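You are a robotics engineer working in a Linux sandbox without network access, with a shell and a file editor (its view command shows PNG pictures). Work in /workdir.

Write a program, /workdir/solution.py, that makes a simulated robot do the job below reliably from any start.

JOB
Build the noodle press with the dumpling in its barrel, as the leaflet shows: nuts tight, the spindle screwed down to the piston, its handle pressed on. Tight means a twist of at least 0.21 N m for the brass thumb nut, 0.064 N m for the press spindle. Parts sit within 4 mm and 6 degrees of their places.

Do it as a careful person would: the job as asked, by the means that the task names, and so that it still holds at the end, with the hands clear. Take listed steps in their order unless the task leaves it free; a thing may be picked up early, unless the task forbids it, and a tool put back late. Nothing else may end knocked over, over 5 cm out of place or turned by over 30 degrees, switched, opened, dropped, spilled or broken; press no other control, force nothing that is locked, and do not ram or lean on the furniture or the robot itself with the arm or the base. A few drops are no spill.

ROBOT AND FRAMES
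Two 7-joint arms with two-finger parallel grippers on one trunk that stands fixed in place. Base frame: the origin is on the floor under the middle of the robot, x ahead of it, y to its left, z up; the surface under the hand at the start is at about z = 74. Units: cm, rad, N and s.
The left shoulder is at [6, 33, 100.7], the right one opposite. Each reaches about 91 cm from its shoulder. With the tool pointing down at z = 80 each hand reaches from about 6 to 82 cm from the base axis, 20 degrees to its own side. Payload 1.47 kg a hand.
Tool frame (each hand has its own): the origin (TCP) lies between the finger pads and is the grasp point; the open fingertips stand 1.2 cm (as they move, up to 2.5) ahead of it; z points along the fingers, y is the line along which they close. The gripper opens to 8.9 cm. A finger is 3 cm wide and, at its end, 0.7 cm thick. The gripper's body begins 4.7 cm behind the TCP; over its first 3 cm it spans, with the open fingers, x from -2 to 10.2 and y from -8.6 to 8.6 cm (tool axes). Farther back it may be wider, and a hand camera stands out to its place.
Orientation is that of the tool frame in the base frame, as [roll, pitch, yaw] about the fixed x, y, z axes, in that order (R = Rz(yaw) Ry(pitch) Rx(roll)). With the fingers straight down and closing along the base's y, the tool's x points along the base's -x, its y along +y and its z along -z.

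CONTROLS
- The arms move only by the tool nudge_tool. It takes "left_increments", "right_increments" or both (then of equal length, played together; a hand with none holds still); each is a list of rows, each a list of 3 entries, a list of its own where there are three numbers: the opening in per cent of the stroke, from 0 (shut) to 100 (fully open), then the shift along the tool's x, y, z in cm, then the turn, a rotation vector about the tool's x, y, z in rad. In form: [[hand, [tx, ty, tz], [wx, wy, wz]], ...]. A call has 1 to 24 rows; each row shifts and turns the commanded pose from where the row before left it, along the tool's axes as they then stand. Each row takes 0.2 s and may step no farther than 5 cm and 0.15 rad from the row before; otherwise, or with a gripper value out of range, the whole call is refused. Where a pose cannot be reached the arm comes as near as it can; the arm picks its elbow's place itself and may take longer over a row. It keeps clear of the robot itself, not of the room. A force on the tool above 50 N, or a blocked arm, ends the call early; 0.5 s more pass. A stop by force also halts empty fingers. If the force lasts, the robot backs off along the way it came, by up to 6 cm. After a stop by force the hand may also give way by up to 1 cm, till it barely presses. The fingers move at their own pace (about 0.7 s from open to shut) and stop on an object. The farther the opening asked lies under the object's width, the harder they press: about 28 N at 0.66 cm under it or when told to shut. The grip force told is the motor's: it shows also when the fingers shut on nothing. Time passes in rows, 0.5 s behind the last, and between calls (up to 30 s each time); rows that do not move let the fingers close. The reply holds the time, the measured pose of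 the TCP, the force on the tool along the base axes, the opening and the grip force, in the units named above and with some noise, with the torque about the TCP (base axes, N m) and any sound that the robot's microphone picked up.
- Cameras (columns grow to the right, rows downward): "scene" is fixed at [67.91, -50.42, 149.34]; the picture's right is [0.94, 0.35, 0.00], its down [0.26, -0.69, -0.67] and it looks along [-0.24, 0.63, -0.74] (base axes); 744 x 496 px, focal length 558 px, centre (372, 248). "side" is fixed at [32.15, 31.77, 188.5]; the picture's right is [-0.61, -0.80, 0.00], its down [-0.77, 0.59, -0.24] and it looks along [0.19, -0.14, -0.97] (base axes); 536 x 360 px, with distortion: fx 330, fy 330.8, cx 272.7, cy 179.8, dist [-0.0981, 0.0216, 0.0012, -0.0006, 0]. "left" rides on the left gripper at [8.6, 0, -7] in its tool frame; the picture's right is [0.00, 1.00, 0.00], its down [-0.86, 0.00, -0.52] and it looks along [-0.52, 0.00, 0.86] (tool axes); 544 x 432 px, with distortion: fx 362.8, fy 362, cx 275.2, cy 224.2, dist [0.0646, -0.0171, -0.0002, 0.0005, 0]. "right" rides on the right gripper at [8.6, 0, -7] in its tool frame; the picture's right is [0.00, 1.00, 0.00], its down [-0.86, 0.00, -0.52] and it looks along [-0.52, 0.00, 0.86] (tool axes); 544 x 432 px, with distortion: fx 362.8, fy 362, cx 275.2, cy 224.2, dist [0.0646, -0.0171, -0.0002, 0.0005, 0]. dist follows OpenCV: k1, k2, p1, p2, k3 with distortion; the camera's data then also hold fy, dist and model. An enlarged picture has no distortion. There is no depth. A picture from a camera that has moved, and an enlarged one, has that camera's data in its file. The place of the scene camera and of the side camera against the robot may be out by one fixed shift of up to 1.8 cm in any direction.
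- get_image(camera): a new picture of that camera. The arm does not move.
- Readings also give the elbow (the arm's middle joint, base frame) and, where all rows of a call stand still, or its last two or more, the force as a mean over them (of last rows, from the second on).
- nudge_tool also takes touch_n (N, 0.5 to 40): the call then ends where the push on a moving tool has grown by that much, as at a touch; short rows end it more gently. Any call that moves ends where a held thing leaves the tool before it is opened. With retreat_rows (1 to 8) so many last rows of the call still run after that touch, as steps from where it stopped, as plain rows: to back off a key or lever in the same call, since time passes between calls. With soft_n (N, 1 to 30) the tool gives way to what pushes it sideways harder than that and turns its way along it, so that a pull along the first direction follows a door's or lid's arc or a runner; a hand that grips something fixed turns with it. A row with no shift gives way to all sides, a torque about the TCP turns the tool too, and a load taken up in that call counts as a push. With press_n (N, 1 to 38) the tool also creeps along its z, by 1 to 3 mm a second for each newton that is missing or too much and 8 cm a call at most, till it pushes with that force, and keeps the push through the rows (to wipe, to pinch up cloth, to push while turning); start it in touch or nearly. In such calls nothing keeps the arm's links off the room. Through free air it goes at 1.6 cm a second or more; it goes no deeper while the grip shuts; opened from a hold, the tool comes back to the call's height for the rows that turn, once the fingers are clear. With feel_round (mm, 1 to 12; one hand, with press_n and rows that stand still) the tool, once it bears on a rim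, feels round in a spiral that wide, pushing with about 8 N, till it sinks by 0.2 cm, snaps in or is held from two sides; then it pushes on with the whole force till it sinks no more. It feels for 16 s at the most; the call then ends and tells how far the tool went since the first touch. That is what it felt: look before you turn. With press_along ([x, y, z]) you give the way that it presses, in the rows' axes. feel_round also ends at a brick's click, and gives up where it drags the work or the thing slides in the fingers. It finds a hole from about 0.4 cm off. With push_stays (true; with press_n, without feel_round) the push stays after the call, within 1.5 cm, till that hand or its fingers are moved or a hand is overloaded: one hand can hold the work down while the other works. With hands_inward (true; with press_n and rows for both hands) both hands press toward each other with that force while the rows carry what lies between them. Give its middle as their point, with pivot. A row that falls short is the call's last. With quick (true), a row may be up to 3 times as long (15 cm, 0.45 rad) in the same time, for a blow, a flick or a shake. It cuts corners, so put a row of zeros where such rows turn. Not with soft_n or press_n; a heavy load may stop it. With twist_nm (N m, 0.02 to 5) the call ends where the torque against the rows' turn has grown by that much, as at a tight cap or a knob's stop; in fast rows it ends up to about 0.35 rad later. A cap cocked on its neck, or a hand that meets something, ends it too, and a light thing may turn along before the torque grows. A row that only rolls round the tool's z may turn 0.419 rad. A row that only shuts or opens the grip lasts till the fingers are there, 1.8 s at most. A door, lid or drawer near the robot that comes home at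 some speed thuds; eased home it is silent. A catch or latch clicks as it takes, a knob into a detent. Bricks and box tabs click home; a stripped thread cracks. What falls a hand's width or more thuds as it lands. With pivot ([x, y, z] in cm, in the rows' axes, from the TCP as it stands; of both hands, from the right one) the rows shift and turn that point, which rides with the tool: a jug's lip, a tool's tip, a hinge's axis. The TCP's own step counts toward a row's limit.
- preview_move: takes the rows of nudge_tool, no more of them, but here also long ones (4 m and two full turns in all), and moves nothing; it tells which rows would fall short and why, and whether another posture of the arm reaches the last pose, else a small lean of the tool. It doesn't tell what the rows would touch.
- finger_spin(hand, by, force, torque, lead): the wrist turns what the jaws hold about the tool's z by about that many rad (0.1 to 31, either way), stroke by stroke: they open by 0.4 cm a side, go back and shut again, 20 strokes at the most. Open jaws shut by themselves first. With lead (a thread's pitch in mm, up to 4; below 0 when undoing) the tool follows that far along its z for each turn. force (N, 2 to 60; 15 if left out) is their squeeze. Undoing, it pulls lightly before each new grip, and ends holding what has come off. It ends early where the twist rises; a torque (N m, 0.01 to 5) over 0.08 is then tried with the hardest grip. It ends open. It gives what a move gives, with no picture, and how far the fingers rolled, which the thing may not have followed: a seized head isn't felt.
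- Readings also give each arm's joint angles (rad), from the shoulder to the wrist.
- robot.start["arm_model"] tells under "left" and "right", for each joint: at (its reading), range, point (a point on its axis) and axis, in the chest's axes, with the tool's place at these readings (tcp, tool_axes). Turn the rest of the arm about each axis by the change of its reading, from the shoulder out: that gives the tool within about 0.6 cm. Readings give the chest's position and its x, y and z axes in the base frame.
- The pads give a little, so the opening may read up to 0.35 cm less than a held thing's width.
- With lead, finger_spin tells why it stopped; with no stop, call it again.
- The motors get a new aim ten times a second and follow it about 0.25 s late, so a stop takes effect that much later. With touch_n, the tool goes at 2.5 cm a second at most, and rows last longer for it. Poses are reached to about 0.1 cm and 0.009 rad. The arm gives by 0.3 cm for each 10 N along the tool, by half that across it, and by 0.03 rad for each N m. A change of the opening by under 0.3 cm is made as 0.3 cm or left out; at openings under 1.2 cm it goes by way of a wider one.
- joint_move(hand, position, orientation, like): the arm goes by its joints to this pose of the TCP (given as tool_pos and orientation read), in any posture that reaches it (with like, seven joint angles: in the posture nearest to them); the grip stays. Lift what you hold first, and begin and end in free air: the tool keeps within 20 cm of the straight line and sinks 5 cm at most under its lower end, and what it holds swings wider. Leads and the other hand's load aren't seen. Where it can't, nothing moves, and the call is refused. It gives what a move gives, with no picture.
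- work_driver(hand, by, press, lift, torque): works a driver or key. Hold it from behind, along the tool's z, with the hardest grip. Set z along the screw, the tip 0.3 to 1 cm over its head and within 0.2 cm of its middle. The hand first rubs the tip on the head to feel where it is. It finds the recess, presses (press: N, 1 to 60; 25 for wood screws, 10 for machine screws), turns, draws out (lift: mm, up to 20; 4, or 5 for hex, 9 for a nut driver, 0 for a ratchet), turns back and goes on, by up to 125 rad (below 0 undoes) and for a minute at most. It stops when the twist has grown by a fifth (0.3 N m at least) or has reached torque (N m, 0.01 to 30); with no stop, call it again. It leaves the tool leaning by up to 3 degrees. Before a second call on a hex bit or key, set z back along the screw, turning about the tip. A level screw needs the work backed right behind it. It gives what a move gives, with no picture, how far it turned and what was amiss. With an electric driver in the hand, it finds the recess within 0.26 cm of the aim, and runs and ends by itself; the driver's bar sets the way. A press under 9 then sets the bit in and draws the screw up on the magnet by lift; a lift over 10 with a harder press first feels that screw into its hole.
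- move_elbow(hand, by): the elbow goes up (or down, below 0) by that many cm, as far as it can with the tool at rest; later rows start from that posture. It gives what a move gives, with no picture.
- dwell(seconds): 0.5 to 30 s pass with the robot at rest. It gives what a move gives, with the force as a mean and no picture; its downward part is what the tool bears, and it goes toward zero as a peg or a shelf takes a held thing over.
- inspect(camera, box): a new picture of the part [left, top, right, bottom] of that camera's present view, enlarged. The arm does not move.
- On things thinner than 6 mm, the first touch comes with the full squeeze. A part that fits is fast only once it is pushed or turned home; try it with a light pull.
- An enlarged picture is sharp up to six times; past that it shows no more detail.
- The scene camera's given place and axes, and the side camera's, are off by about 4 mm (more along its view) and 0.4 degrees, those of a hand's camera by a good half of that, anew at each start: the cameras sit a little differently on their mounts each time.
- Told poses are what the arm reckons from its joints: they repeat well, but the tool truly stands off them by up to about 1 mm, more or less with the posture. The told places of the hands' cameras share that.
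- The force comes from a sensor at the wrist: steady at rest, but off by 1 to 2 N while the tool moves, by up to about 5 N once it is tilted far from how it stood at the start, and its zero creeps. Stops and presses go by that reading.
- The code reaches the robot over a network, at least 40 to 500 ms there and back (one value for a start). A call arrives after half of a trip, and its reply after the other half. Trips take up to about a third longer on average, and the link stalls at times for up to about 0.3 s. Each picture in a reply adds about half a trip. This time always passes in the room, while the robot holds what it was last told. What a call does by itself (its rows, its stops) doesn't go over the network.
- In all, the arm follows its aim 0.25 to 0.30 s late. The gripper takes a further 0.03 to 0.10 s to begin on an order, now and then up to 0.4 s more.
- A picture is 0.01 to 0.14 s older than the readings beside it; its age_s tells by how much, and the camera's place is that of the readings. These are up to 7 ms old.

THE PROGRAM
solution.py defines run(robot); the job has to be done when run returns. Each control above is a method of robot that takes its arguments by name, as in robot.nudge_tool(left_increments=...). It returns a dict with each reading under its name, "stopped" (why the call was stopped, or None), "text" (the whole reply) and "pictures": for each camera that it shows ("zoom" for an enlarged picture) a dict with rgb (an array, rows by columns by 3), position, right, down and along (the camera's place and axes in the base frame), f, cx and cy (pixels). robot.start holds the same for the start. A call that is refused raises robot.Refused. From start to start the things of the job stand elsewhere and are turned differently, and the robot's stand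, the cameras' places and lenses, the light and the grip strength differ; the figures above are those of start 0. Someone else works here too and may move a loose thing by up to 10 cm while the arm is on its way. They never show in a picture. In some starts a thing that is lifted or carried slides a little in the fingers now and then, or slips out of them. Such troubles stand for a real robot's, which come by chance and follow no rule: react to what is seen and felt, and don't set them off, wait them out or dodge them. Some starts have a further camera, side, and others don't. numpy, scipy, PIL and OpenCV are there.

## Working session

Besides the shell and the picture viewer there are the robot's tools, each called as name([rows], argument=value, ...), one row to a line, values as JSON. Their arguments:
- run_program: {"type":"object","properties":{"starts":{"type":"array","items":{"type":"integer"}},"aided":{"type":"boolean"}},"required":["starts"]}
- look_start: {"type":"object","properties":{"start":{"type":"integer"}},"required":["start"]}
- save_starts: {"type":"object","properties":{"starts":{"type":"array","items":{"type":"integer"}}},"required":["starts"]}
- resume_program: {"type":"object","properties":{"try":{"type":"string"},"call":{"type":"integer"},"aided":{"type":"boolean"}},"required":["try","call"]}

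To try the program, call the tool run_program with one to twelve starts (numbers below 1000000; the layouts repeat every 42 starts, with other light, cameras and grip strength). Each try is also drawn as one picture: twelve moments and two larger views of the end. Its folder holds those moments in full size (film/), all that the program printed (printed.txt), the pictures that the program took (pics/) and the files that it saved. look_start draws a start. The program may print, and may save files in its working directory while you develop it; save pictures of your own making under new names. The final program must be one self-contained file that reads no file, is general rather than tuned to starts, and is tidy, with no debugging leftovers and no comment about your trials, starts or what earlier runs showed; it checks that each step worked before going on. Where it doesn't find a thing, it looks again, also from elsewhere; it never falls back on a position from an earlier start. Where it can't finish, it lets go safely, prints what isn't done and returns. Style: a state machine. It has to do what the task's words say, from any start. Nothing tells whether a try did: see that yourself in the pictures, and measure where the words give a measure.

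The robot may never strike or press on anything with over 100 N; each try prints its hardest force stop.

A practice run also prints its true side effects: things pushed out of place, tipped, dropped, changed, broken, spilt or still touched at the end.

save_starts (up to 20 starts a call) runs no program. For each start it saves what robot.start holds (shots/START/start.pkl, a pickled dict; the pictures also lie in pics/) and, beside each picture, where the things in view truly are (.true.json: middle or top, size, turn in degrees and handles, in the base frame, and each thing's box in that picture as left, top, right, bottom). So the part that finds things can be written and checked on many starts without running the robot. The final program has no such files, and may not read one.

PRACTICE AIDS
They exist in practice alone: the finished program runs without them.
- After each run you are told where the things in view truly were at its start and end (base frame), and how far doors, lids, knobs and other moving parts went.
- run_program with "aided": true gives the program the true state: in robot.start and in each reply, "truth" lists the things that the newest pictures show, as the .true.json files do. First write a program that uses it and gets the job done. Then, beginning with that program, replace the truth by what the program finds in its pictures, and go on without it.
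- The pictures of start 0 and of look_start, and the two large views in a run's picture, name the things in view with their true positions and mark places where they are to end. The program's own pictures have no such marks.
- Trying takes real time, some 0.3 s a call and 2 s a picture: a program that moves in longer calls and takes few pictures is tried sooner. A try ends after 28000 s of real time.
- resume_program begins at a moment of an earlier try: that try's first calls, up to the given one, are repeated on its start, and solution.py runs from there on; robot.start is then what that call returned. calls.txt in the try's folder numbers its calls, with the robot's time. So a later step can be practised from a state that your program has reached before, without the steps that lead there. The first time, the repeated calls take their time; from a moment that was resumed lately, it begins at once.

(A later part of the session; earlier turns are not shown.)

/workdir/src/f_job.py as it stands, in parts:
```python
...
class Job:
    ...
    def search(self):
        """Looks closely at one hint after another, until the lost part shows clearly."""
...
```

```bash
cd /workdir && cat > tools/dump.py <<'E'
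import glob,re,os,sys
for r in sys.argv[1:]:
  for d in sorted(glob.glob(f'/workdir/runs/{r}_*')):
    st=['','']; out=''
    for l in open(d+'/log.txt'):
        if re.match(r'^[A-Z_]+ ',l) and not l.startswith('TROUBLE'):
            st=l.split()+['']
            if st[1]=='dumpling' and st[0]=='REACH': out+=f'\n      {st[6][0]}{st[8]} f{st[10]}'
        if st[1]=='dumpling' and st[0] in('GRASP','ALIGN','SEAT','PUT_DOWN'):
            m=re.search(r'nudge (\d+) .* w([\d.]+) g([\d.]+)',l)
            if m and float(m.group(2))<5: out+=f" {st[0][0]}{m.group(2)}/{m.group(3)}"+('!' if 'left the' in l else '')
            if l.startswith('TROUBLE'): out+=' T'
    print(os.path.basename(d)[9:].ljust(4),out.strip())
E
python3 tools/dump.py 047 052 053 055
```

```text
84   l0 f345->0 G3.8/1.9 G3.8/2.8 A3.67/0.2! T A3.67/0.1 A3.67/0.0 S3.67/0.0 S3.67/0.0 T
      l-15 f270->0 G3.8/2.5 G3.76/1.2 A3.76/2.5 A3.76/1.8 S3.76/2.0 S3.76/1.9 S3.76/1.9
85   r15 f105->60 G3.75/2.2 G3.75/1.6 A3.75/1.9 A3.75/2.0 A3.75/2.0 S3.75/1.6 S3.75/1.6 S3.75/2.0
86   l15 f315->300 G3.82/2.9 G3.82/1.9 A3.82/1.8 A3.82/1.7 S3.82/1.4 S3.82/1.5 S3.82/1.8
87   l0 f345->0 G3.81/1.8 G3.81/1.7 A3.81/1.8 A3.81/1.9 S3.81/1.8 S3.81/1.1 S3.81/1.7
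88   l0 f345->0 G3.8/1.7 G3.8/1.2 A3.8/1.9 A3.8/1.4 S3.8/1.3 S3.8/1.8 S3.8/1.4
89   l0 f345->0 G3.92/3.8! G3.77/2.5 A3.77/2.1 A3.77/1.8 S3.77/1.8 S3.77/1.3 S3.77/1.9
90   r0 f0->60 G3.81/1.9 G3.81/1.5 A3.81/1.1 A3.81/1.6 S3.81/1.6 S3.81/1.6 S3.81/2.4
91   l0 f345->0 G3.81/2.2 G3.77/1.7 A3.77/2.3 A3.77/1.6 S3.77/1.7 S3.77/2.4 S3.77/1.8
92   l15 f345->300 G3.79/0.8! G3.76/0.3! T
      l-15 f165->0 G3.76/0.5! T
      r15 f105->60 G3.76/2.1 G3.76/1.6 A3.76/1.8 A3.76/1.2 S3.76/1.9 S3.76/1.4 S3.76/1.7
93   l0 f345->0 G3.81/2.6! G3.75/1.8 A3.75/1.6 A3.75/1.0 S3.75/1.5 S3.75/1.5 S3.75/1.7
94   l0 f345->0 G3.64/4.1 G3.6/3.4 A3.6/2.6 A3.6/4.0 S3.6/3.0 S3.6/3.4 S3.6/3.1
95   r0 f0->60 G3.8/2.4 G3.8/2.6 A3.8/1.8 A3.8/1.2 S3.8/1.8 S3.8/2.1 S3.8/1.7
100  l0 f345->0 G3.8/2.2 G3.8/1.8 A3.76/1.8 A3.76/1.9 S3.76/1.4 S3.76/1.2 S3.76/1.1
101  r15 f105->60 G3.8/2.1 G3.76/2.0 A3.76/1.9 A3.76/2.3 A3.76/1.2 S3.76/2.3 S3.76/1.8 S3.76/1.8
102  
103  l0 f345->0 G3.8/1.5 G3.8/1.8 A3.8/1.7 A3.8/1.7 S3.8/1.4 S3.8/1.4 S3.8/1.2
104  l0 f345->0 G3.77/2.8 G3.77/2.1 A3.77/1.8 A3.77/2.0 A3.77/2.2 S3.77/1.9 S3.77/1.2 S3.77/2.0
105  l0 f345->0 G3.76/1.7 G3.76/1.5 A3.76/2.4 A3.76/1.8 A3.76/2.1 S3.76/2.0 S3.76/2.0 S3.76/2.3
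106  l15 f345->300 G3.85/2.5! G3.74/1.3 A3.74/1.1 A3.74/1.8 S3.74/2.1 S3.74/1.3 S3.74/1.8
107  l15 f315->300 G3.74/1.8 G3.74/1.9 A3.74/1.6 A3.74/2.0 S3.74/2.4 S3.74/1.7 S3.74/2.1
96   l0 f345->0 G3.76/3.0 G3.76/1.4 A3.76/1.8 A3.76/1.3 S3.76/2.0 S3.76/1.9 S3.76/1.6
97   l0 f345->0 G3.75/2.2 G3.75/2.2 A3.75/2.2 A3.75/1.4 S3.75/2.1 S3.75/1.4 S3.75/1.3
98   
99   l15 f315->300 G3.75/3.0 G3.75/1.9 A3.75/2.6 A3.75/1.9 S3.75/1.5 S3.75/1.9 S3.75/2.0
108  l0 f345->0 G3.8/1.8 G3.77/2.2 A3.77/2.1 A3.77/1.7 S3.77/1.9 S3.77/2.0 S3.77/1.8
109  r15 f255->45 G3.76/1.7 G3.76/1.8 A3.76/2.0 A3.76/1.3 S3.76/2.5 S3.76/1.8 S3.76/2.1
110  l0 f345->0 G3.8/2.4 G3.76/1.5 A3.76/1.4 A3.76/1.8 S3.76/1.8 S3.76/1.5 S3.76/1.6
111  l15 f315->300 G3.63/2.6 G3.63/2.8 A3.63/3.6 A3.63/3.4 A3.63/3.4 S3.63/2.6 S3.63/3.2 S3.63/3.3
112  l0 f345->0 G3.75/3.0 G3.73/1.9 A3.73/2.2 A3.73/2.1 S3.73/1.8 S3.73/1.9 S3.73/2.1
113  r15 f255->60 G3.74/2.2 G3.74/1.7 A3.74/1.9 A3.74/1.9 S3.74/1.7 S3.74/1.1 S3.74/2.2
114  l0 f345->0 G3.8/2.0 G3.76/1.5 A3.76/2.1 A3.76/2.0 S3.76/1.1 S3.76/1.8 S3.76/1.9
115  r0 f0->60 G3.75/1.5 G3.8/1.8 A3.8/2.2 A3.8/1.9 S3.8/2.0 S3.8/1.8 S3.8/2.0
116  l0 f345->0 G3.61/3.0 G3.61/3.5 A3.61/3.1 A3.61/3.4 A3.61/2.9 S3.61/3.4 S3.61/2.8 S3.61/3.8
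117  
118  r30 f285->60 G3.81/1.7 G3.75/2.0 A3.75/1.5 A3.75/1.6 S3.75/1.8 S3.75/2.1 S3.75/1.5
119  l0 f345->0 G3.8/1.9 G3.8/1.4 A3.76/1.6 A3.76/1.3 S3.76/2.3 S3.76/1.8 S3.76/1.7
120  l0 f345->0 G3.81/2.2 G3.81/1.4 A3.81/1.5 A3.81/1.4 S3.81/1.6 S3.81/1.6 S3.81/1.8
121  l0 f345->0 G3.81/2.5 G3.74/1.7 A3.74/2.1 A3.74/1.9 S3.74/2.5 S3.74/1.9 S3.74/2.2
122  l0 f345->0 G3.66/8.3 G3.81/2.4! T A3.77/1.2 A3.77/1.9 S3.77/1.1 S3.77/1.5 S3.77/1.4
123  l15 f315->300 G3.8/2.6 G3.8/2.1 A3.8/2.0 A3.8/1.5 S3.8/2.1 S3.8/1.6 S3.8/1.9
124  l0 f345->0 G3.33/15.4 G3.81/1.0! T A3.75/0.9 A3.75/1.0 S3.75/1.3 S3.75/0.6 S3.75/1.2
125  l0 f345->0 G3.74/2.3 G3.74/1.2 A3.74/1.4 A3.74/2.2 A3.74/1.5 S3.74/1.5 S3.74/1.8 S3.74/2.0
126  l0 f345->0 G3.58/16.0 G3.81/2.0! T A3.78/0.1! T P3.71/0.0 T P3.78/0.1 T
      l15 f0->300 G3.68/1.7 G3.68/1.7 A3.68/1.9 A3.68/1.8 S3.68/2.5 S3.68/1.6 S3.68/1.8
127  r15 f105->60 G3.75/2.1 G3.75/2.2 A3.75/2.1 A3.75/1.8 A3.75/2.3 S3.75/1.8 S3.75/2.1 S3.75/2.3
128  l15 f315->300 G3.84/2.5 G3.68/0.1! T A3.68/0.1 T
      l15 f315->300 G3.81/1.5 G3.78/1.7 A3.78/0.9 A3.78/1.5 S3.78/2.2 S3.78/1.8 S3.78/1.2
129  l0 f345->0 G3.59/16.7 G3.8/0.9! T A3.8/1.2 A3.8/0.6 S3.8/0.9 S3.8/0.6 S3.8/1.2
130  l0 f345->0 G3.8/1.6 G3.8/1.3 A3.8/1.8 A3.8/1.8 S3.8/1.7 S3.8/1.5 S3.8/1.2
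131  l0 f345->0 G3.95/0.3! T
      l0 f345->0 G3.75/1.6 G3.75/1.2 A3.75/1.3 A3.75/1.3 S3.75/1.6 S3.75/0.8 S3.75/1.7
```

```bash
cd /workdir; ls; wc -l src/*.py; ls -d tries/* 2>/dev/null | tail -5
```

```text
dev
pics
runs
shots
solution.py
src
start0
tools
v
  204 src/a_geometry.py
  144 src/b_parts.py
  431 src/c_vision.py
  170 src/d_arm.py
  295 src/e_plan.py
  604 src/f_job.py
 1848 total
```

```bash
cd /workdir; cat src/f_job.py
```

```text
# ----------------------------------------------------------------------------- the job

MOUNT_PLAY = np.array([0.3, 0.3, 0.3, 0.006, 0.006, 0.006])
PATIENCE = 7    # troubles with one part before the job is given up


class State(enum.Enum):
    SURVEY = enum.auto()        # find the trays and all parts
    CHOOSE = enum.auto()        # pick the next part, the hand and the grasp
    REACH = enum.auto()         # bring the hand up to the part
    GRASP = enum.auto()         # take it and lift it
    PUT_DOWN = enum.auto()      # stand it on a tray, to be taken anew
    ALIGN = enum.auto()         # carry it to the press and line it up
    SEAT = enum.auto()          # lower it into its place
    RELEASE = enum.auto()       # let go and draw back
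    CHECK = enum.auto()         # see that it sits where it should
    SCREW = enum.auto()         # turn it tight
    PRESS = enum.auto()         # press it on from above
    RECOVER = enum.auto()       # get clear after trouble
    SEARCH = enum.auto()        # find a part that is not where it was
    FIND_PRESS = enum.auto()    # find the press where it has been moved
    GAUGE = enum.auto()         # feel how far a long part has slid in the fingers
    FINISH = enum.auto()
    GIVE_UP = enum.auto()
    END = enum.auto()


class Job:
    """The state machine: each state is the method of its name, which returns the next state."""

    def __init__(self, robot):
        self.link = Link(robot)
        self.arms = [Arm(self.link, hand) for hand in ("right", "left")]
        self.arm = None         # the one at work; the other is parked
        self.scene = Scene()
        self.todo = [step for step in LEAFLET for _ in range(step.count)]
        self.part = self.plan = None
        self.origin = None      # where the held part was taken
        self.failed = []        # the plans that ran into trouble with this part, once for each trouble

    @property
    def step(self):
        return self.todo[0]

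    def run(self, state=State.SURVEY):
        while state is not State.END:
            try:
                state = self.enter(state)
            except Trouble as trouble:
                print(f"{self.step.kind if self.todo else 'at the end'}: {trouble}")
                self.failed.append(self.plan)
                if state in (State.FINISH, State.GIVE_UP):
                    state = State.END
                elif state is State.SURVEY or len(self.failed) > PATIENCE + 1:
                    state = State.GIVE_UP
                else:
                    state = State.RECOVER

    def enter(self, state):
        return getattr(self, state.name.lower())()

    # ------------------------------------------------------------------ moving and looking

    def park(self, arm):
        if norm(arm.pose.p - arm.parking.p) > 2:
            arm.move(*route(arm, arm.parking, self.scene))

    def travel(self, arm, goal, **options):
        """Moves a hand to goal round everything, with the other one out of the way."""
        if arm is not self.arm:
            if self.arm:
                self.park(self.arm)
            self.arm = arm
        if abs(arm.reading("joint angles")[2]) > 0.9 and not arm.load and norm(goal.p - arm.pose.p) > 15:
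            self.park(arm)
            arm.unwind()
        arm.move(*route(arm, goal, self.scene), **options)

    def look_from(self, arm, tool):
        """The views from a tool pose: one, or none if there is no such pose or no way to it."""
        with contextlib.suppress(NoWay):
            if tool:
                self.travel(arm, tool)
                return [arm.look()]
        return []

    def look_round(self, arm, target, stations):
        """Views of target from (turn, lean, distance) stations, or from this side of those out of reach."""
        views, points = [], self.scene.obstacles(arm.load)
        for turn, lean, distance in stations:
            tools = (arm.viewpoint(target, turn, lean, distance), arm.viewpoint(target, turn / 2, 40, distance))
            usable = (tool for tool in tools if arm.slack([tool])[0] > 0 and room(arm, points, tool) > SAFE)
            views += self.look_from(arm, next(usable, None))
        return views

    def see_press(self, views):
        """Corrects the press's pose as this hand sees it; tells whether it is there."""
        return follow_sliding(views, self.scene.press, 0.2, 5, self.scene.loose) > 0

    # ------------------------------------------------------------------------------ survey

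    def survey(self):
        views = {arm: [arm.last_view] for arm in self.arms}
        for arm in self.arms:
            arm.unwind()
        for arm, y in zip(self.arms + self.arms[1:], (-20, 20, 58)):
            views[arm] += self.look_round(arm, np.array([52, y, TRAY]), [(0, 22, 44)])
        rounds = [[(95, 0, 45), (-95, 0, 45), (0, 30, 40)], [(50, 15, 41), (-50, 15, 41), (140, 0, 45)]]
        for stations in rounds:
            trays = find_trays(sum(views.values(), []), (54, 18), (40, 76))
            for arm in self.arms if trays else ():
                tray = min(trays, key=lambda tray: abs(tray.pose.p[1] - 40 * arm.side))
                views[arm] += self.look_round(arm, tray.pose(TRAY * UP), stations)
            self.take_stock(views)
            if not self.missing():
                return State.CHOOSE
        raise Trouble("not found: " + ", ".join(self.missing()))

    def surveyor(self, point):
        """The arm on whose side of the trays' middle a point lies; the left one has the foot, too."""
        return self.arms[int(point[1] > np.mean([tray.pose.p[1] for tray in self.scene.trays]) - 9)]

    def missing(self):
        found = [body.kind for body in self.scene.bodies]
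        return [kind for kind, count in [("foot", 1)] + [(step.kind, step.count) for step in LEAFLET]
                if found.count(kind) < count]

    def take_stock(self, views):
        """Finds the trays and the parts in both hands' views, and corrects the cameras' poses by them."""
        scene, every = self.scene, sum(views.values(), [])
        scene.loose, scene.press, scene.holders = [], [], []
        for kinds, reach in ((("foot", "dish", "plate", "cup", "barrel", "dumpling", "piston", "yoke", "nut"), 0.7),
                             (("leg", "sleeve", "spindle", "handle"), 0.3)):
            scene.trays = find_trays(every, (54, 18), (40, 76))
            if not scene.trays:
                return
            found = [each for kind in kinds for each in self.candidates(every, kind)]
            for score, body in sorted(found, key=first, reverse=True):
                if score > FAINT and body.kind in self.missing() and scene.is_free(body, 0.15):
                    (scene.press if body.kind == "foot" else scene.loose).append(body)
            for arm in self.arms:
                own = [Group([body], [0.5, 0.5, 0, 0, 0, 0.05 * bool(body.shape.period)])
                       for body in scene.bodies if self.surveyor(body.pose.p) is arm]
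                arm.mount = fit(views[arm], own, reach, scene.bodies, MOUNT_PLAY)
        for body in scene.press:
            body.pose = upright(body.pose.p, wrap(body.pose.yaw, THIRD))
        scene.holders = [Body(STANDS[body.kind], upright([*body.pose.p[:2], TRAY]))
                         for body in scene.loose if body.kind in STANDS]

    def candidates(self, views, kind):
        """Places where the views show a part standing: the foot on the table, the others on the trays."""
        def floor(places):
            depth, tray = self.scene.depth(places), TRAY + 0.1 * (kind in IN_HOLDERS)
            return np.where(depth < -5, TABLE, np.nan) if kind == "foot" else np.where(depth > 1, tray, np.nan)

        most = 2 if kind == "foot" else 4 + STEPS[kind].count
        found = search(views, kind, Pose(), (54, 18), (34, 70), floor, most, self.scene.bodies)
        for _, body in found if kind in IN_HOLDERS else ():
            body.pose = upright(body.pose.p, max(self.scene.trays, key=lambda tray: tray.depth(body.pose.p)).pose.yaw)
        return found

    # --------------------------------------------------------------------- fetching a part

    def choose(self):
        if not self.todo:
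            return State.FINISH
        if self.part not in self.scene.loose:
            self.part = min((body for body in self.scene.loose if body.kind == self.step.kind),
                            key=lambda body: norm(body.pose.p - self.scene.press[0].pose.p))
        planner = plan_righting if self.part.is_toppled else plan_for
        self.plan = planner(self.arms, self.step, self.part, self.scene, list(filter(None, self.failed)))
        return State.REACH

    def reach(self):
        arm, part, scene = self.plan.arm, self.part, self.scene
        arm.grip(self.step.opening)
        for height, step in ((3, 0.3), (0, 0.15)):
            self.travel(arm, self.plan.take.near(part.pose) + height * UP)
            seen = follow_sliding([arm.look()], [part], step, 4, scene.loose + scene.press)
            if seen <= (FAINT if part.kind in IN_HOLDERS or part.is_toppled else CLEAR):
                raise Trouble("it is not where it was")
        return State.GRASP

    def come_in(self, grasp):
        """Brings the open fingers round the part, feeling for anything in their way."""
        arm, near, goal = self.arm, grasp.near(self.part.pose), self.part.pose @ grasp.pose
        arm.follow([near, *arm.between(near, goal, 0.5)], touch_n=7)
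        if norm(arm.pose.p - goal.p) > 0.3:
            raise Trouble("the fingers met something on their way in")

    def is_held(self):
        """Whether the part is between the fingers: by the feel, or by sight if it is too soft for that."""
        arm, step = self.arm, self.step
        if abs(arm.width - step.width) > 0.3 + 0.15 * step.width:
            return False
        return arm.reading("gripper_force") > 0.55 or step.kind == "dumpling" and is_pale([arm.look()], self.part)

    def check_hold(self):
        if not self.is_held():
            raise Trouble("it is not in the fingers")

    def grasp(self):
        arm, self.origin = self.arm, self.part.pose
        self.come_in(self.plan.take)
        arm.grip(self.step.squeeze)
        self.check_hold()
        arm.take(self.part)
        arm.hold.p[1] = self.plan.take.pose.inverse().p[1]
        arm.move(arm.pose + 3.5 * UP, step=0.8)
        self.check_hold()
        return State.PUT_DOWN if self.plan.spot else State.ALIGN

    def see_load(self):
        """Takes a view, and corrects the held part's pose by it: it may have slid down or along the pads."""
        self.check_hold()
        arm, view = self.arm, self.arm.look()
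        if self.step.kind == "dumpling":    # squeezed, it no longer has its drawn shape
            return view
        along = polar(1, heading(arm.pose.R[:, 1]) + math.pi / 2)
        slides = [Pose(shift * along) for shift in np.arange(-1.6, 1.7, 0.2)]
        slides += [Pose(-shift * UP) for shift in np.arange(0.2, self.step.overlap, 0.15) if not self.step.probes]
        play = [0.2, 0.1, 0.1, 0.03, 0.02, 0.003] if self.step.kind == "dish" else [0.2, 0.05, 0.03, 0.003, 0.02, 0.003]
        before = arm.load.pose.R
        track([view], [arm.load], arm.pose, play, slides, 0.2, 0.1, self.scene.press)
        if self.step.kind == "leg" and norm(rotvec(before.T @ arm.load.pose.R)) < 0.022:
            arm.load.pose = Pose(arm.load.pose.p, before)   # seen from above, so small a tilt is unsure
        arm.take(arm.load)
        return view

    def put_down(self):
        arm, part, spot = self.arm, self.part, self.plan.spot
        self.travel(arm, self.plan.tool(spot) + 4.5 * UP)
        self.see_load()
        arm.move(self.plan.tool(spot) + 3.1 * UP)
        arm.creep(-3.6 * UP, 5, 0.15)
        self.let_go()
        if not part.is_toppled:
            part.pose = upright(part.pose.p, part.pose.yaw)
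        part.pose = part.pose + (spot(part.shape.skin)[:, 2].min() - part.skin[:, 2].min()) * UP
        self.failed.append(None)
        return State.CHOOSE if len(self.failed) <= PATIENCE else State.GIVE_UP

    def let_go(self):
        """Opens the fingers and draws them back along their axis."""
        arm = self.arm
        arm.load, arm.asked = None, self.step.opening
        arm.nudge([(STILL, STILL)] * 2 + [(-self.step.back / 4 * UP, STILL)] * 4)

    # ---------------------------------------------------------------------- building it in

    def gap(self):
        """How far the part is above its place."""
        return self.part.pose.p[2] - self.scene.place(self.step).p[2]

    def hover(self, height, aside=Pose()):
        """The tool pose that holds the part that far above where it meets its guide."""
        return self.plan.tool(self.scene.place(self.step) @ aside) + (self.step.entry + height) * UP

    def lower(self, gap, touch, pace):
        """Lowers the held part to that gap, or until it meets that force."""
        if self.gap() > gap:
            self.arm.creep((gap - self.gap()) * UP, touch, pace)
        self.check_hold()

    def see_place(self, view):
        """Corrects the poses of the press and of the part's guides; tells whether the press is there."""
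        if not self.see_press([view]):
            return False
        guides, frame = self.scene.guides(self.step), upright(self.scene.press[0].pose.p)
        if guides[0].kind != "foot":
            fit([view], [Group(guides, [0.05, 0.05, 0, 0, 0, 0.002], frame)], 0.25, self.scene.bodies)
        return True

    def align(self):
        arm, scene, hover = self.arm, self.scene, self.hover(3.5 + self.step.sag)
        shifts = sorted(itertools.product((0, -3), (0, 3, -3, 6, -6), (0, 3)), key=norm)
        tools = [hover + (hover.R @ [x, y, 0] * [1, 1, 0] + z * UP) for x, y, z in shifts]
        self.travel(arm, lookout(arm, tools, scene.aims(self.step), scene) or hover)
        if not self.see_place(self.see_load()):
            return State.FIND_PRESS
        self.travel(arm, self.hover(0.9), step=0.4, touch_n=7)
        view = self.see_load()
        if visible(scene.aims(self.step), view, scene.bodies).mean() > 0.2 and not self.see_place(view):
            raise Trouble("the press does not show")
        return State.SEAT

    def has_entered(self):
        return self.gap() < self.step.entry - min(self.step.entry, 0.9) / 2

    def feel_way(self, asides):
        """Tries the held part at poses beside its place until it goes in; returns the one where it sank the most."""
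        arm, best = self.arm, (math.inf, None)
        for aside in asides:
            over = self.hover(1.1, aside)
            lifted = arm.pose + (over.p[2] - arm.pose.p[2]) * UP
            if not arm.follow([lifted, *arm.between(lifted, over), self.hover(0.5, aside)], touch_n=7):
                self.lower(max(self.step.entry - 0.9, 0) - 0.1, 5, 0.1)
            self.check_hold()
            best = min(best, (self.gap() + 0.6 * norm(aside.p), aside), key=first)
            if self.has_entered():
< truncated lines 303-307 >
...ep = self.arm, self.step
        shifts = [Pose(), *(Pose(polar(0.16, k * math.pi / 3)) for k in (0, 3, 1, 4, 2, 5))]
        if step.kind == "handle":
            shifts += [Pose(polar(0.3, k * math.pi / 5)) for k in range(10)]
        self.link.heard.clear()
        nearest, points = self.feel_way(shifts), self.scene.obstacles(self.part)
        if not self.has_entered():
            turned = [nearest @ upright(yaw=side * turn) for turn in step.turns for side in (-1, 1)]
            self.feel_way(aside for aside in turned if clearance(points, self.hover(0, aside), arm.width) > 0.3)
        if not self.has_entered():
            raise Trouble("it does not go in")
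        for _ in range(3):
            if self.gap() > 1:
                self.lower(0.7, 10, 0.5)
        for depth, push in [(0.6 + push / 30, push) for push in step.pushes] or [(0, 4)]:
            self.lower(-depth, push, 0.1)
            if self.gap() < 0.25:
                break
        if not -0.45 < self.gap() < min(max(step.entry - 0.9, 0.45), 3.7):
            raise Trouble("it does not come to rest in its place")
        if step.kind == "leg":
            self.free_peg()
        return State.RELEASE

    def free_peg(self):
        """Turns a leg's square peg to one end of its play and back to the middle, where it does not bind."""
        arm, axis = self.arm, upright(self.part.pose.p)
        arm.follow([axis @ upright(-0.2 * UP, angle) @ axis.inverse() @ arm.pose
                    for angle in (0, 0.1, 0.1, 0.043, 0.043, 0.043)])

    def release(self):
        scene, part = self.scene, self.part
        self.let_go()
        part.pose = scene.place(self.step)
        if part.kind == "dumpling":
            part.pose.p[2] = scene.built("barrel")[0].pose.p[2]
        scene.loose.remove(part)
        scene.press.append(part)
        return State.CHECK

    def inspect_press(self, aims):
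        """Views of the press from where the hand sees the most of some points."""
        arm, stations = self.arm, itertools.product((24, 32), (0, 15, 30, -15), (0, 40, -40, 80, -80, 120, -120))
        tools = [arm.viewpoint(aims.mean(0), turn, lean, distance) for distance, lean, turn in stations]
        tools.sort(key=lambda tool: norm(tool.p - arm.pose.p) + 10 * abs(arm.turn(tool) - arm.turn(arm.pose)))
        return self.look_from(arm, lookout(arm, tools, aims, self.scene)) or [arm.look()]

    def is_snapped(self):
        return self.part.kind == "handle" and "snap" in self.link.heard

    def is_in_place(self, body, views):
        """Whether the views show a part upright in its place; a leg that they miss gets a second look."""
        found, others = Body(body.kind, body.pose), [other for other in self.scene.bodies if other is not body]
        if body.kind == "leg":
            seen = follow_leaning(views, found, others) or follow_leaning(
                self.look_round(self.arm, body.middle, [(50, 0, 38), (-50, 0, 38)]), found, others)
            return seen > 0 and found.pose.tilt < 0.04
        fit(views, [Group([found], [0.3, 0.3, 0.3, 0.04, 0.04, 0])], 0.5, others)
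        if max(likeness([view], [found], others) or 0 for view in views) < LIKELY:
            return False
        if body.kind == "dumpling":
            return is_pale(views[1:], found, in_brass=True)
        off = found.middle - body.middle
        return self.is_snapped() or (norm(off[:2]) < 0.39 and abs(off[2]) < 0.55 and found.pose.tilt < 0.09)

    def check(self):
        part, scene, legs = self.part, self.scene, self.scene.built("leg")
        crown = part.skin[part.shape.skin[:, 2] > part.shape.height - 0.1] + 0.1 * UP
        views = [self.arm.look(), *self.inspect_press(np.r_[crown, *[[leg.top + UP] * 4 for leg in legs]])]
        if not self.see_press(views):
            return State.FIND_PRESS
        for body in legs[::-1] if part.kind == "leg" else [part]:
            if not self.is_in_place(body, views):
                self.part = body
                scene.press.remove(body)
                scene.loose.append(body)
                raise Trouble("it is not in its place")
        if self.step.thread:
            return State.SCREW
        return State.PRESS if part.kind == "handle" and not self.is_snapped() else self.done()

    def done(self):
        self.todo.pop(0)
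        self.failed = []
        return State.CHOOSE

    # ------------------------------------------------------------------------ making it fast

    def screw(self):
        part, step, thread = self.part, self.step, self.step.thread
        arm, run = plan_strokes(self.arms, step, part.pose, self.scene.obstacles(part))
        arm.grip(step.opening)
        self.travel(arm, run[0].near(part.pose))
        if not self.see_press([arm.look()]):
            return State.FIND_PRESS
        self.come_in(run[0])
        home = self.scene.press[0].pose.p[2] + thread.home
        turned, stopped, tight = 0.0, False, False
        while not tight:
            if turned > 70:
                raise Trouble("it does not get tight")
            idle = arm.reading("ft_torque")[2]
            arm.grip(0)
            self.check_hold()
            before = arm.turn(arm.pose)
            if stopped:
                stopped, tight = False, self.withstands(idle + thread.tight + 0.07)
            else:
                stopped = self.stroke(run, part.pose.p[2] - home < 1.2 * thread.pitch)
            angle = before - arm.turn(arm.pose)
            turned += angle
            part.pose.p[2] = max(home, part.pose.p[2] - angle * thread.pitch / (2 * math.pi))
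            if not tight:
                arm.grip(step.opening)
                self.swing_back(run)
        if part.pose.p[2] - home > 0.4 * (step.seat - thread.home):
            raise Trouble("it jams before it is down")
        self.let_go()
        part.pose.p[2] = home
        return self.done()

    def stroke(self, run, slowly):
        """Turns the held part clockwise as far as the wrist goes; tells whether the twist stopped it."""
        arm, thread, span = self.arm, self.step.thread, rad(15) * (len(run) - 1)
        sink, twist = -(0.1 + span * thread.pitch / (4 * math.pi)) * UP, thread.tight + 0.13
        if run[0].lean:
            poses = [self.part.pose @ grasp.pose + sink for grasp in run]
            return arm.follow([pose for a, b in zip([arm.pose, *poses], poses) for pose in arm.between(a, b)],
                              twist_nm=twist)
        count = math.ceil(span / (0.13 if slowly else 0.3))
        arm.nudge([(sink @ arm.pose.R, STILL)])
        return arm.nudge([(STILL, span / count * UP)] * count, twist_nm=twist)

    def withstands(self, twist):
        """Turns the held part on by small steps; tells whether the twist, read at rest, gets that high."""
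        arm, axis = self.arm, upright(self.part.pose.p)
        step = arm.pose.inverse() @ axis @ upright(yaw=-0.1) @ axis.inverse() @ arm.pose
        for _ in range(9):
            arm.nudge([(step.p, rotvec(step.R))])
            if arm.reading("ft_torque")[2] >= twist:
                return True
        return False

    def swing_back(self, run):
        """Brings the open fingers back to the start of a stroke."""
        arm, poses = self.arm, [self.part.pose @ grasp.pose for grasp in reversed(run)]
        if run[0].lean:
            arm.move(*[pose for pose in poses[:-1] if arm.turn(pose) > arm.turn(arm.pose)], poses[-1])
        else:
            angle = arm.turn(poses[-1]) - arm.turn(arm.pose)
            count = max(1, math.ceil(angle / 0.4))
            arm.nudge([(STILL, -angle / count * UP)] * count)
            arm.follow([poses[-1]])

    def press(self):
        """Presses on the handle's hub with the shut fingers until it snaps on."""
        arm, tools = self.arm, [self.part.pose @ grasp.pose for grasp in grasps(self.step, (0, 10, -10, 20, -20))]
        tools = [Pose(self.part.top + 1.5 * UP - fingertip(0) * tool.R[:, 2], tool.R) for tool in tools]
        arm.grip(0)
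        self.travel(arm, next((tool for tool, slack in zip(tools, arm.slack(tools)) if slack > 0), tools[0]))
        if arm.creep(-2.3 * UP, 6, 0.1):
            for force in (22, 30, 38):
                if not self.is_snapped():
                    arm.press_down(force)
        arm.move(arm.pose + 4 * UP)
        arm.grip(self.step.opening)
        if not self.is_snapped():
            raise Trouble("it does not snap on")
        return State.CHECK

    # ----------------------------------------------------------------------------- trouble

    def recover(self):
        arm, part, step, scene = self.arm, self.part, self.step, self.scene
        over = arm.load and norm((part.pose.p - scene.place(step).p)[:2]) < 1.5
        if arm.load and self.is_held():
            if over and self.gap() < step.entry + 3:
                arm.move(arm.pose + (step.entry + 3.5 - self.gap()) * UP, step=0.8)
            if len(self.failed) > PATIENCE:
                return State.GIVE_UP
            if not step.probes and self.failed.count(self.plan) > 1:
                self.plan = Plan(arm, self.plan.take, self.plan.take, self.origin)
            return State.PUT_DOWN if self.plan.spot else State.GAUGE if step.probes and over else State.ALIGN
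        if over:
            return State.RELEASE
        if arm.load:
            arm.load, part.pose = None, upright([*part.pose.p[:2], TRAY], part.pose.yaw)
        if clearance(scene.obstacles(), arm.pose, arm.width) < SAFE:
            self.let_go()
        if len(self.failed) > PATIENCE:
            return State.GIVE_UP
        return State.CHECK if part in scene.press else State.SEARCH

    def search(self):
        """Looks closely at one hint after another, until the lost part shows clearly."""
        best = (LIKELY, None)
        for spot in self.hints():
            best = max([best, *self.sightings(self.look_closely(spot), spot, 3)], key=first)
            if best[0] > CLEAR:
                break
        if not best[1]:
            raise Trouble("it is nowhere to be seen")
        self.part.pose = best[1].pose
        return State.CHOOSE

    def searcher(self, spot):
        """The arm that is nearest to a spot, with its fingers out of the picture."""
        arm = min(self.arms, key=lambda arm: norm(spot - arm.shoulder))
        arm.grip(STROKE)
        return arm

    def hints(self):
        """Spots where the lost part may be: round where it was last, then round the trays and the press."""
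        part, scene, tried = self.part, self.scene, []
        for pose, span in [(part.pose, 16), *((each.pose, 26) for each in scene.trays + scene.press[:1])]:
            centre = np.array([*pose.p[:2], TRAY])
            views = self.look_round(self.searcher(centre), centre, [(70, 10, 42), (-70, 10, 42), (0, 30, 40)])
            found = sorted(self.sightings(views, centre, span), key=first, reverse=True)
            spots = [body.middle for score, body in found if score > FAINT]
            if part.kind == "nut":
                spots[:0] = brassy_spots(views, centre, span, [body for body in scene.bodies if body is not part])
            fresh = (spot for spot in spots if all(norm(spot - other) > 2.5 for other in tried))
            for spot in itertools.islice(fresh, 3):
                tried.append(spot)
                yield spot

    def look_closely(self, spot):
        """Views of a spot from two sides, from as near as the part's size and the things round it allow."""
        arm, shape, views = self.searcher(spot), self.part.shape, []
        near, aims = 15 + max(2 * shape.radius, shape.height), spot + [polar(1, angle, 0.5) for angle in range(6)]
        for side in (1, -1):
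            stations = itertools.product((0, 6, 14), (0, 15, 30, -15), (50, 20, 90, 130))
            tools = [arm.viewpoint(spot, side * turn, lean, near + more) for more, lean, turn in stations]
            views += self.look_from(arm, lookout(arm, tools, aims, self.scene))
        return views

    def sightings(self, views, centre, span):
        """Where the lost part may be round centre, standing, lying, propped up or stuck: (likeness, body)."""
        part, scene, found = self.part, self.scene, []
        scene.loose.remove(part)
        for rest in (part.shape.resting(rad(tilt)) for tilt in (0, *self.step.falls)):
            for flat, body in search(views, part.kind, rest, centre, (span, span), scene.floor, 5, scene.bodies):
                askew = Body(part.kind, body.pose)
                propped = follow_leaning(views, askew, scene.bodies) and follow_leaning(views, askew, scene.bodies)
                doubt = 0.05 * body.is_toppled + (propped > flat) * np.clip(scene.sunk(askew) - 0.1, 0, 0.2)
                score, body = max((flat, body), (propped - 0.05, askew), key=first)
                if scene.is_free(body, -0.5 if score > 0.6 else -0.1):
                    found.append((score - doubt, body))
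        stuck = Body(part.kind, part.pose)
        if (score := follow_leaning(views, stuck, scene.bodies)) > CLEAR:
            found.append((score, stuck))
        scene.loose.append(part)
        return found

    def find_press(self):
        scene = self.scene
        views = self.look_round(self.arm, scene.press[0].pose.p, [(0, 20, 48), (60, 10, 48), (-60, 10, 48)])
        for step, count in ((0.8, 15), (0.4, 3)):
            follow_sliding(views, scene.press, step, count, scene.loose)
        raise Trouble("the press has been moved" if self.see_press(views) else "the press is nowhere to be seen")

    def gauge(self):
        arm, step, place = self.arm, self.step, self.scene.place(self.step)
        arm.hold = self.plan.take.pose.inverse()
        points, spots = self.scene.obstacles(arm.load), [place @ Pose(probe) for probe in step.probes]
        spot = max(spots, key=lambda spot: clearance(points, self.plan.tool(spot), arm.width))
        self.travel(arm, self.plan.tool(spot) + (step.entry + 3.5) * UP)
        if not arm.creep(-(step.entry + 4) * UP, 5, 0.12):
            raise Trouble("its lower end meets nothing")
        self.check_hold()
        arm.load.pose = arm.load.pose + (spot.p[2] - arm.load.pose.p[2]) * UP
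        arm.take(arm.load)
        arm.move(arm.pose + (step.entry + 3.5) * UP)
        return State.ALIGN

    # ----------------------------------------------------------------------------- the end

    def finish(self):
        print("The noodle press is built.")
        for arm in self.arms:
            self.park(arm)
        return State.END

    def give_up(self):
        print("Not done:", ", ".join(step.kind for step in self.todo))
        arm = self.arm
        if arm and arm.load:
            with contextlib.suppress(Trouble):
                self.travel(arm, self.origin @ arm.hold.inverse() + 4.5 * UP)
            arm.creep((TABLE - 0.5 - arm.load.pose.p[2]) * UP, 5, 0.2)
            self.let_go()
        for arm in self.arms:
            self.park(arm)
        return State.END


def run(robot):
    Job(robot).run()
```

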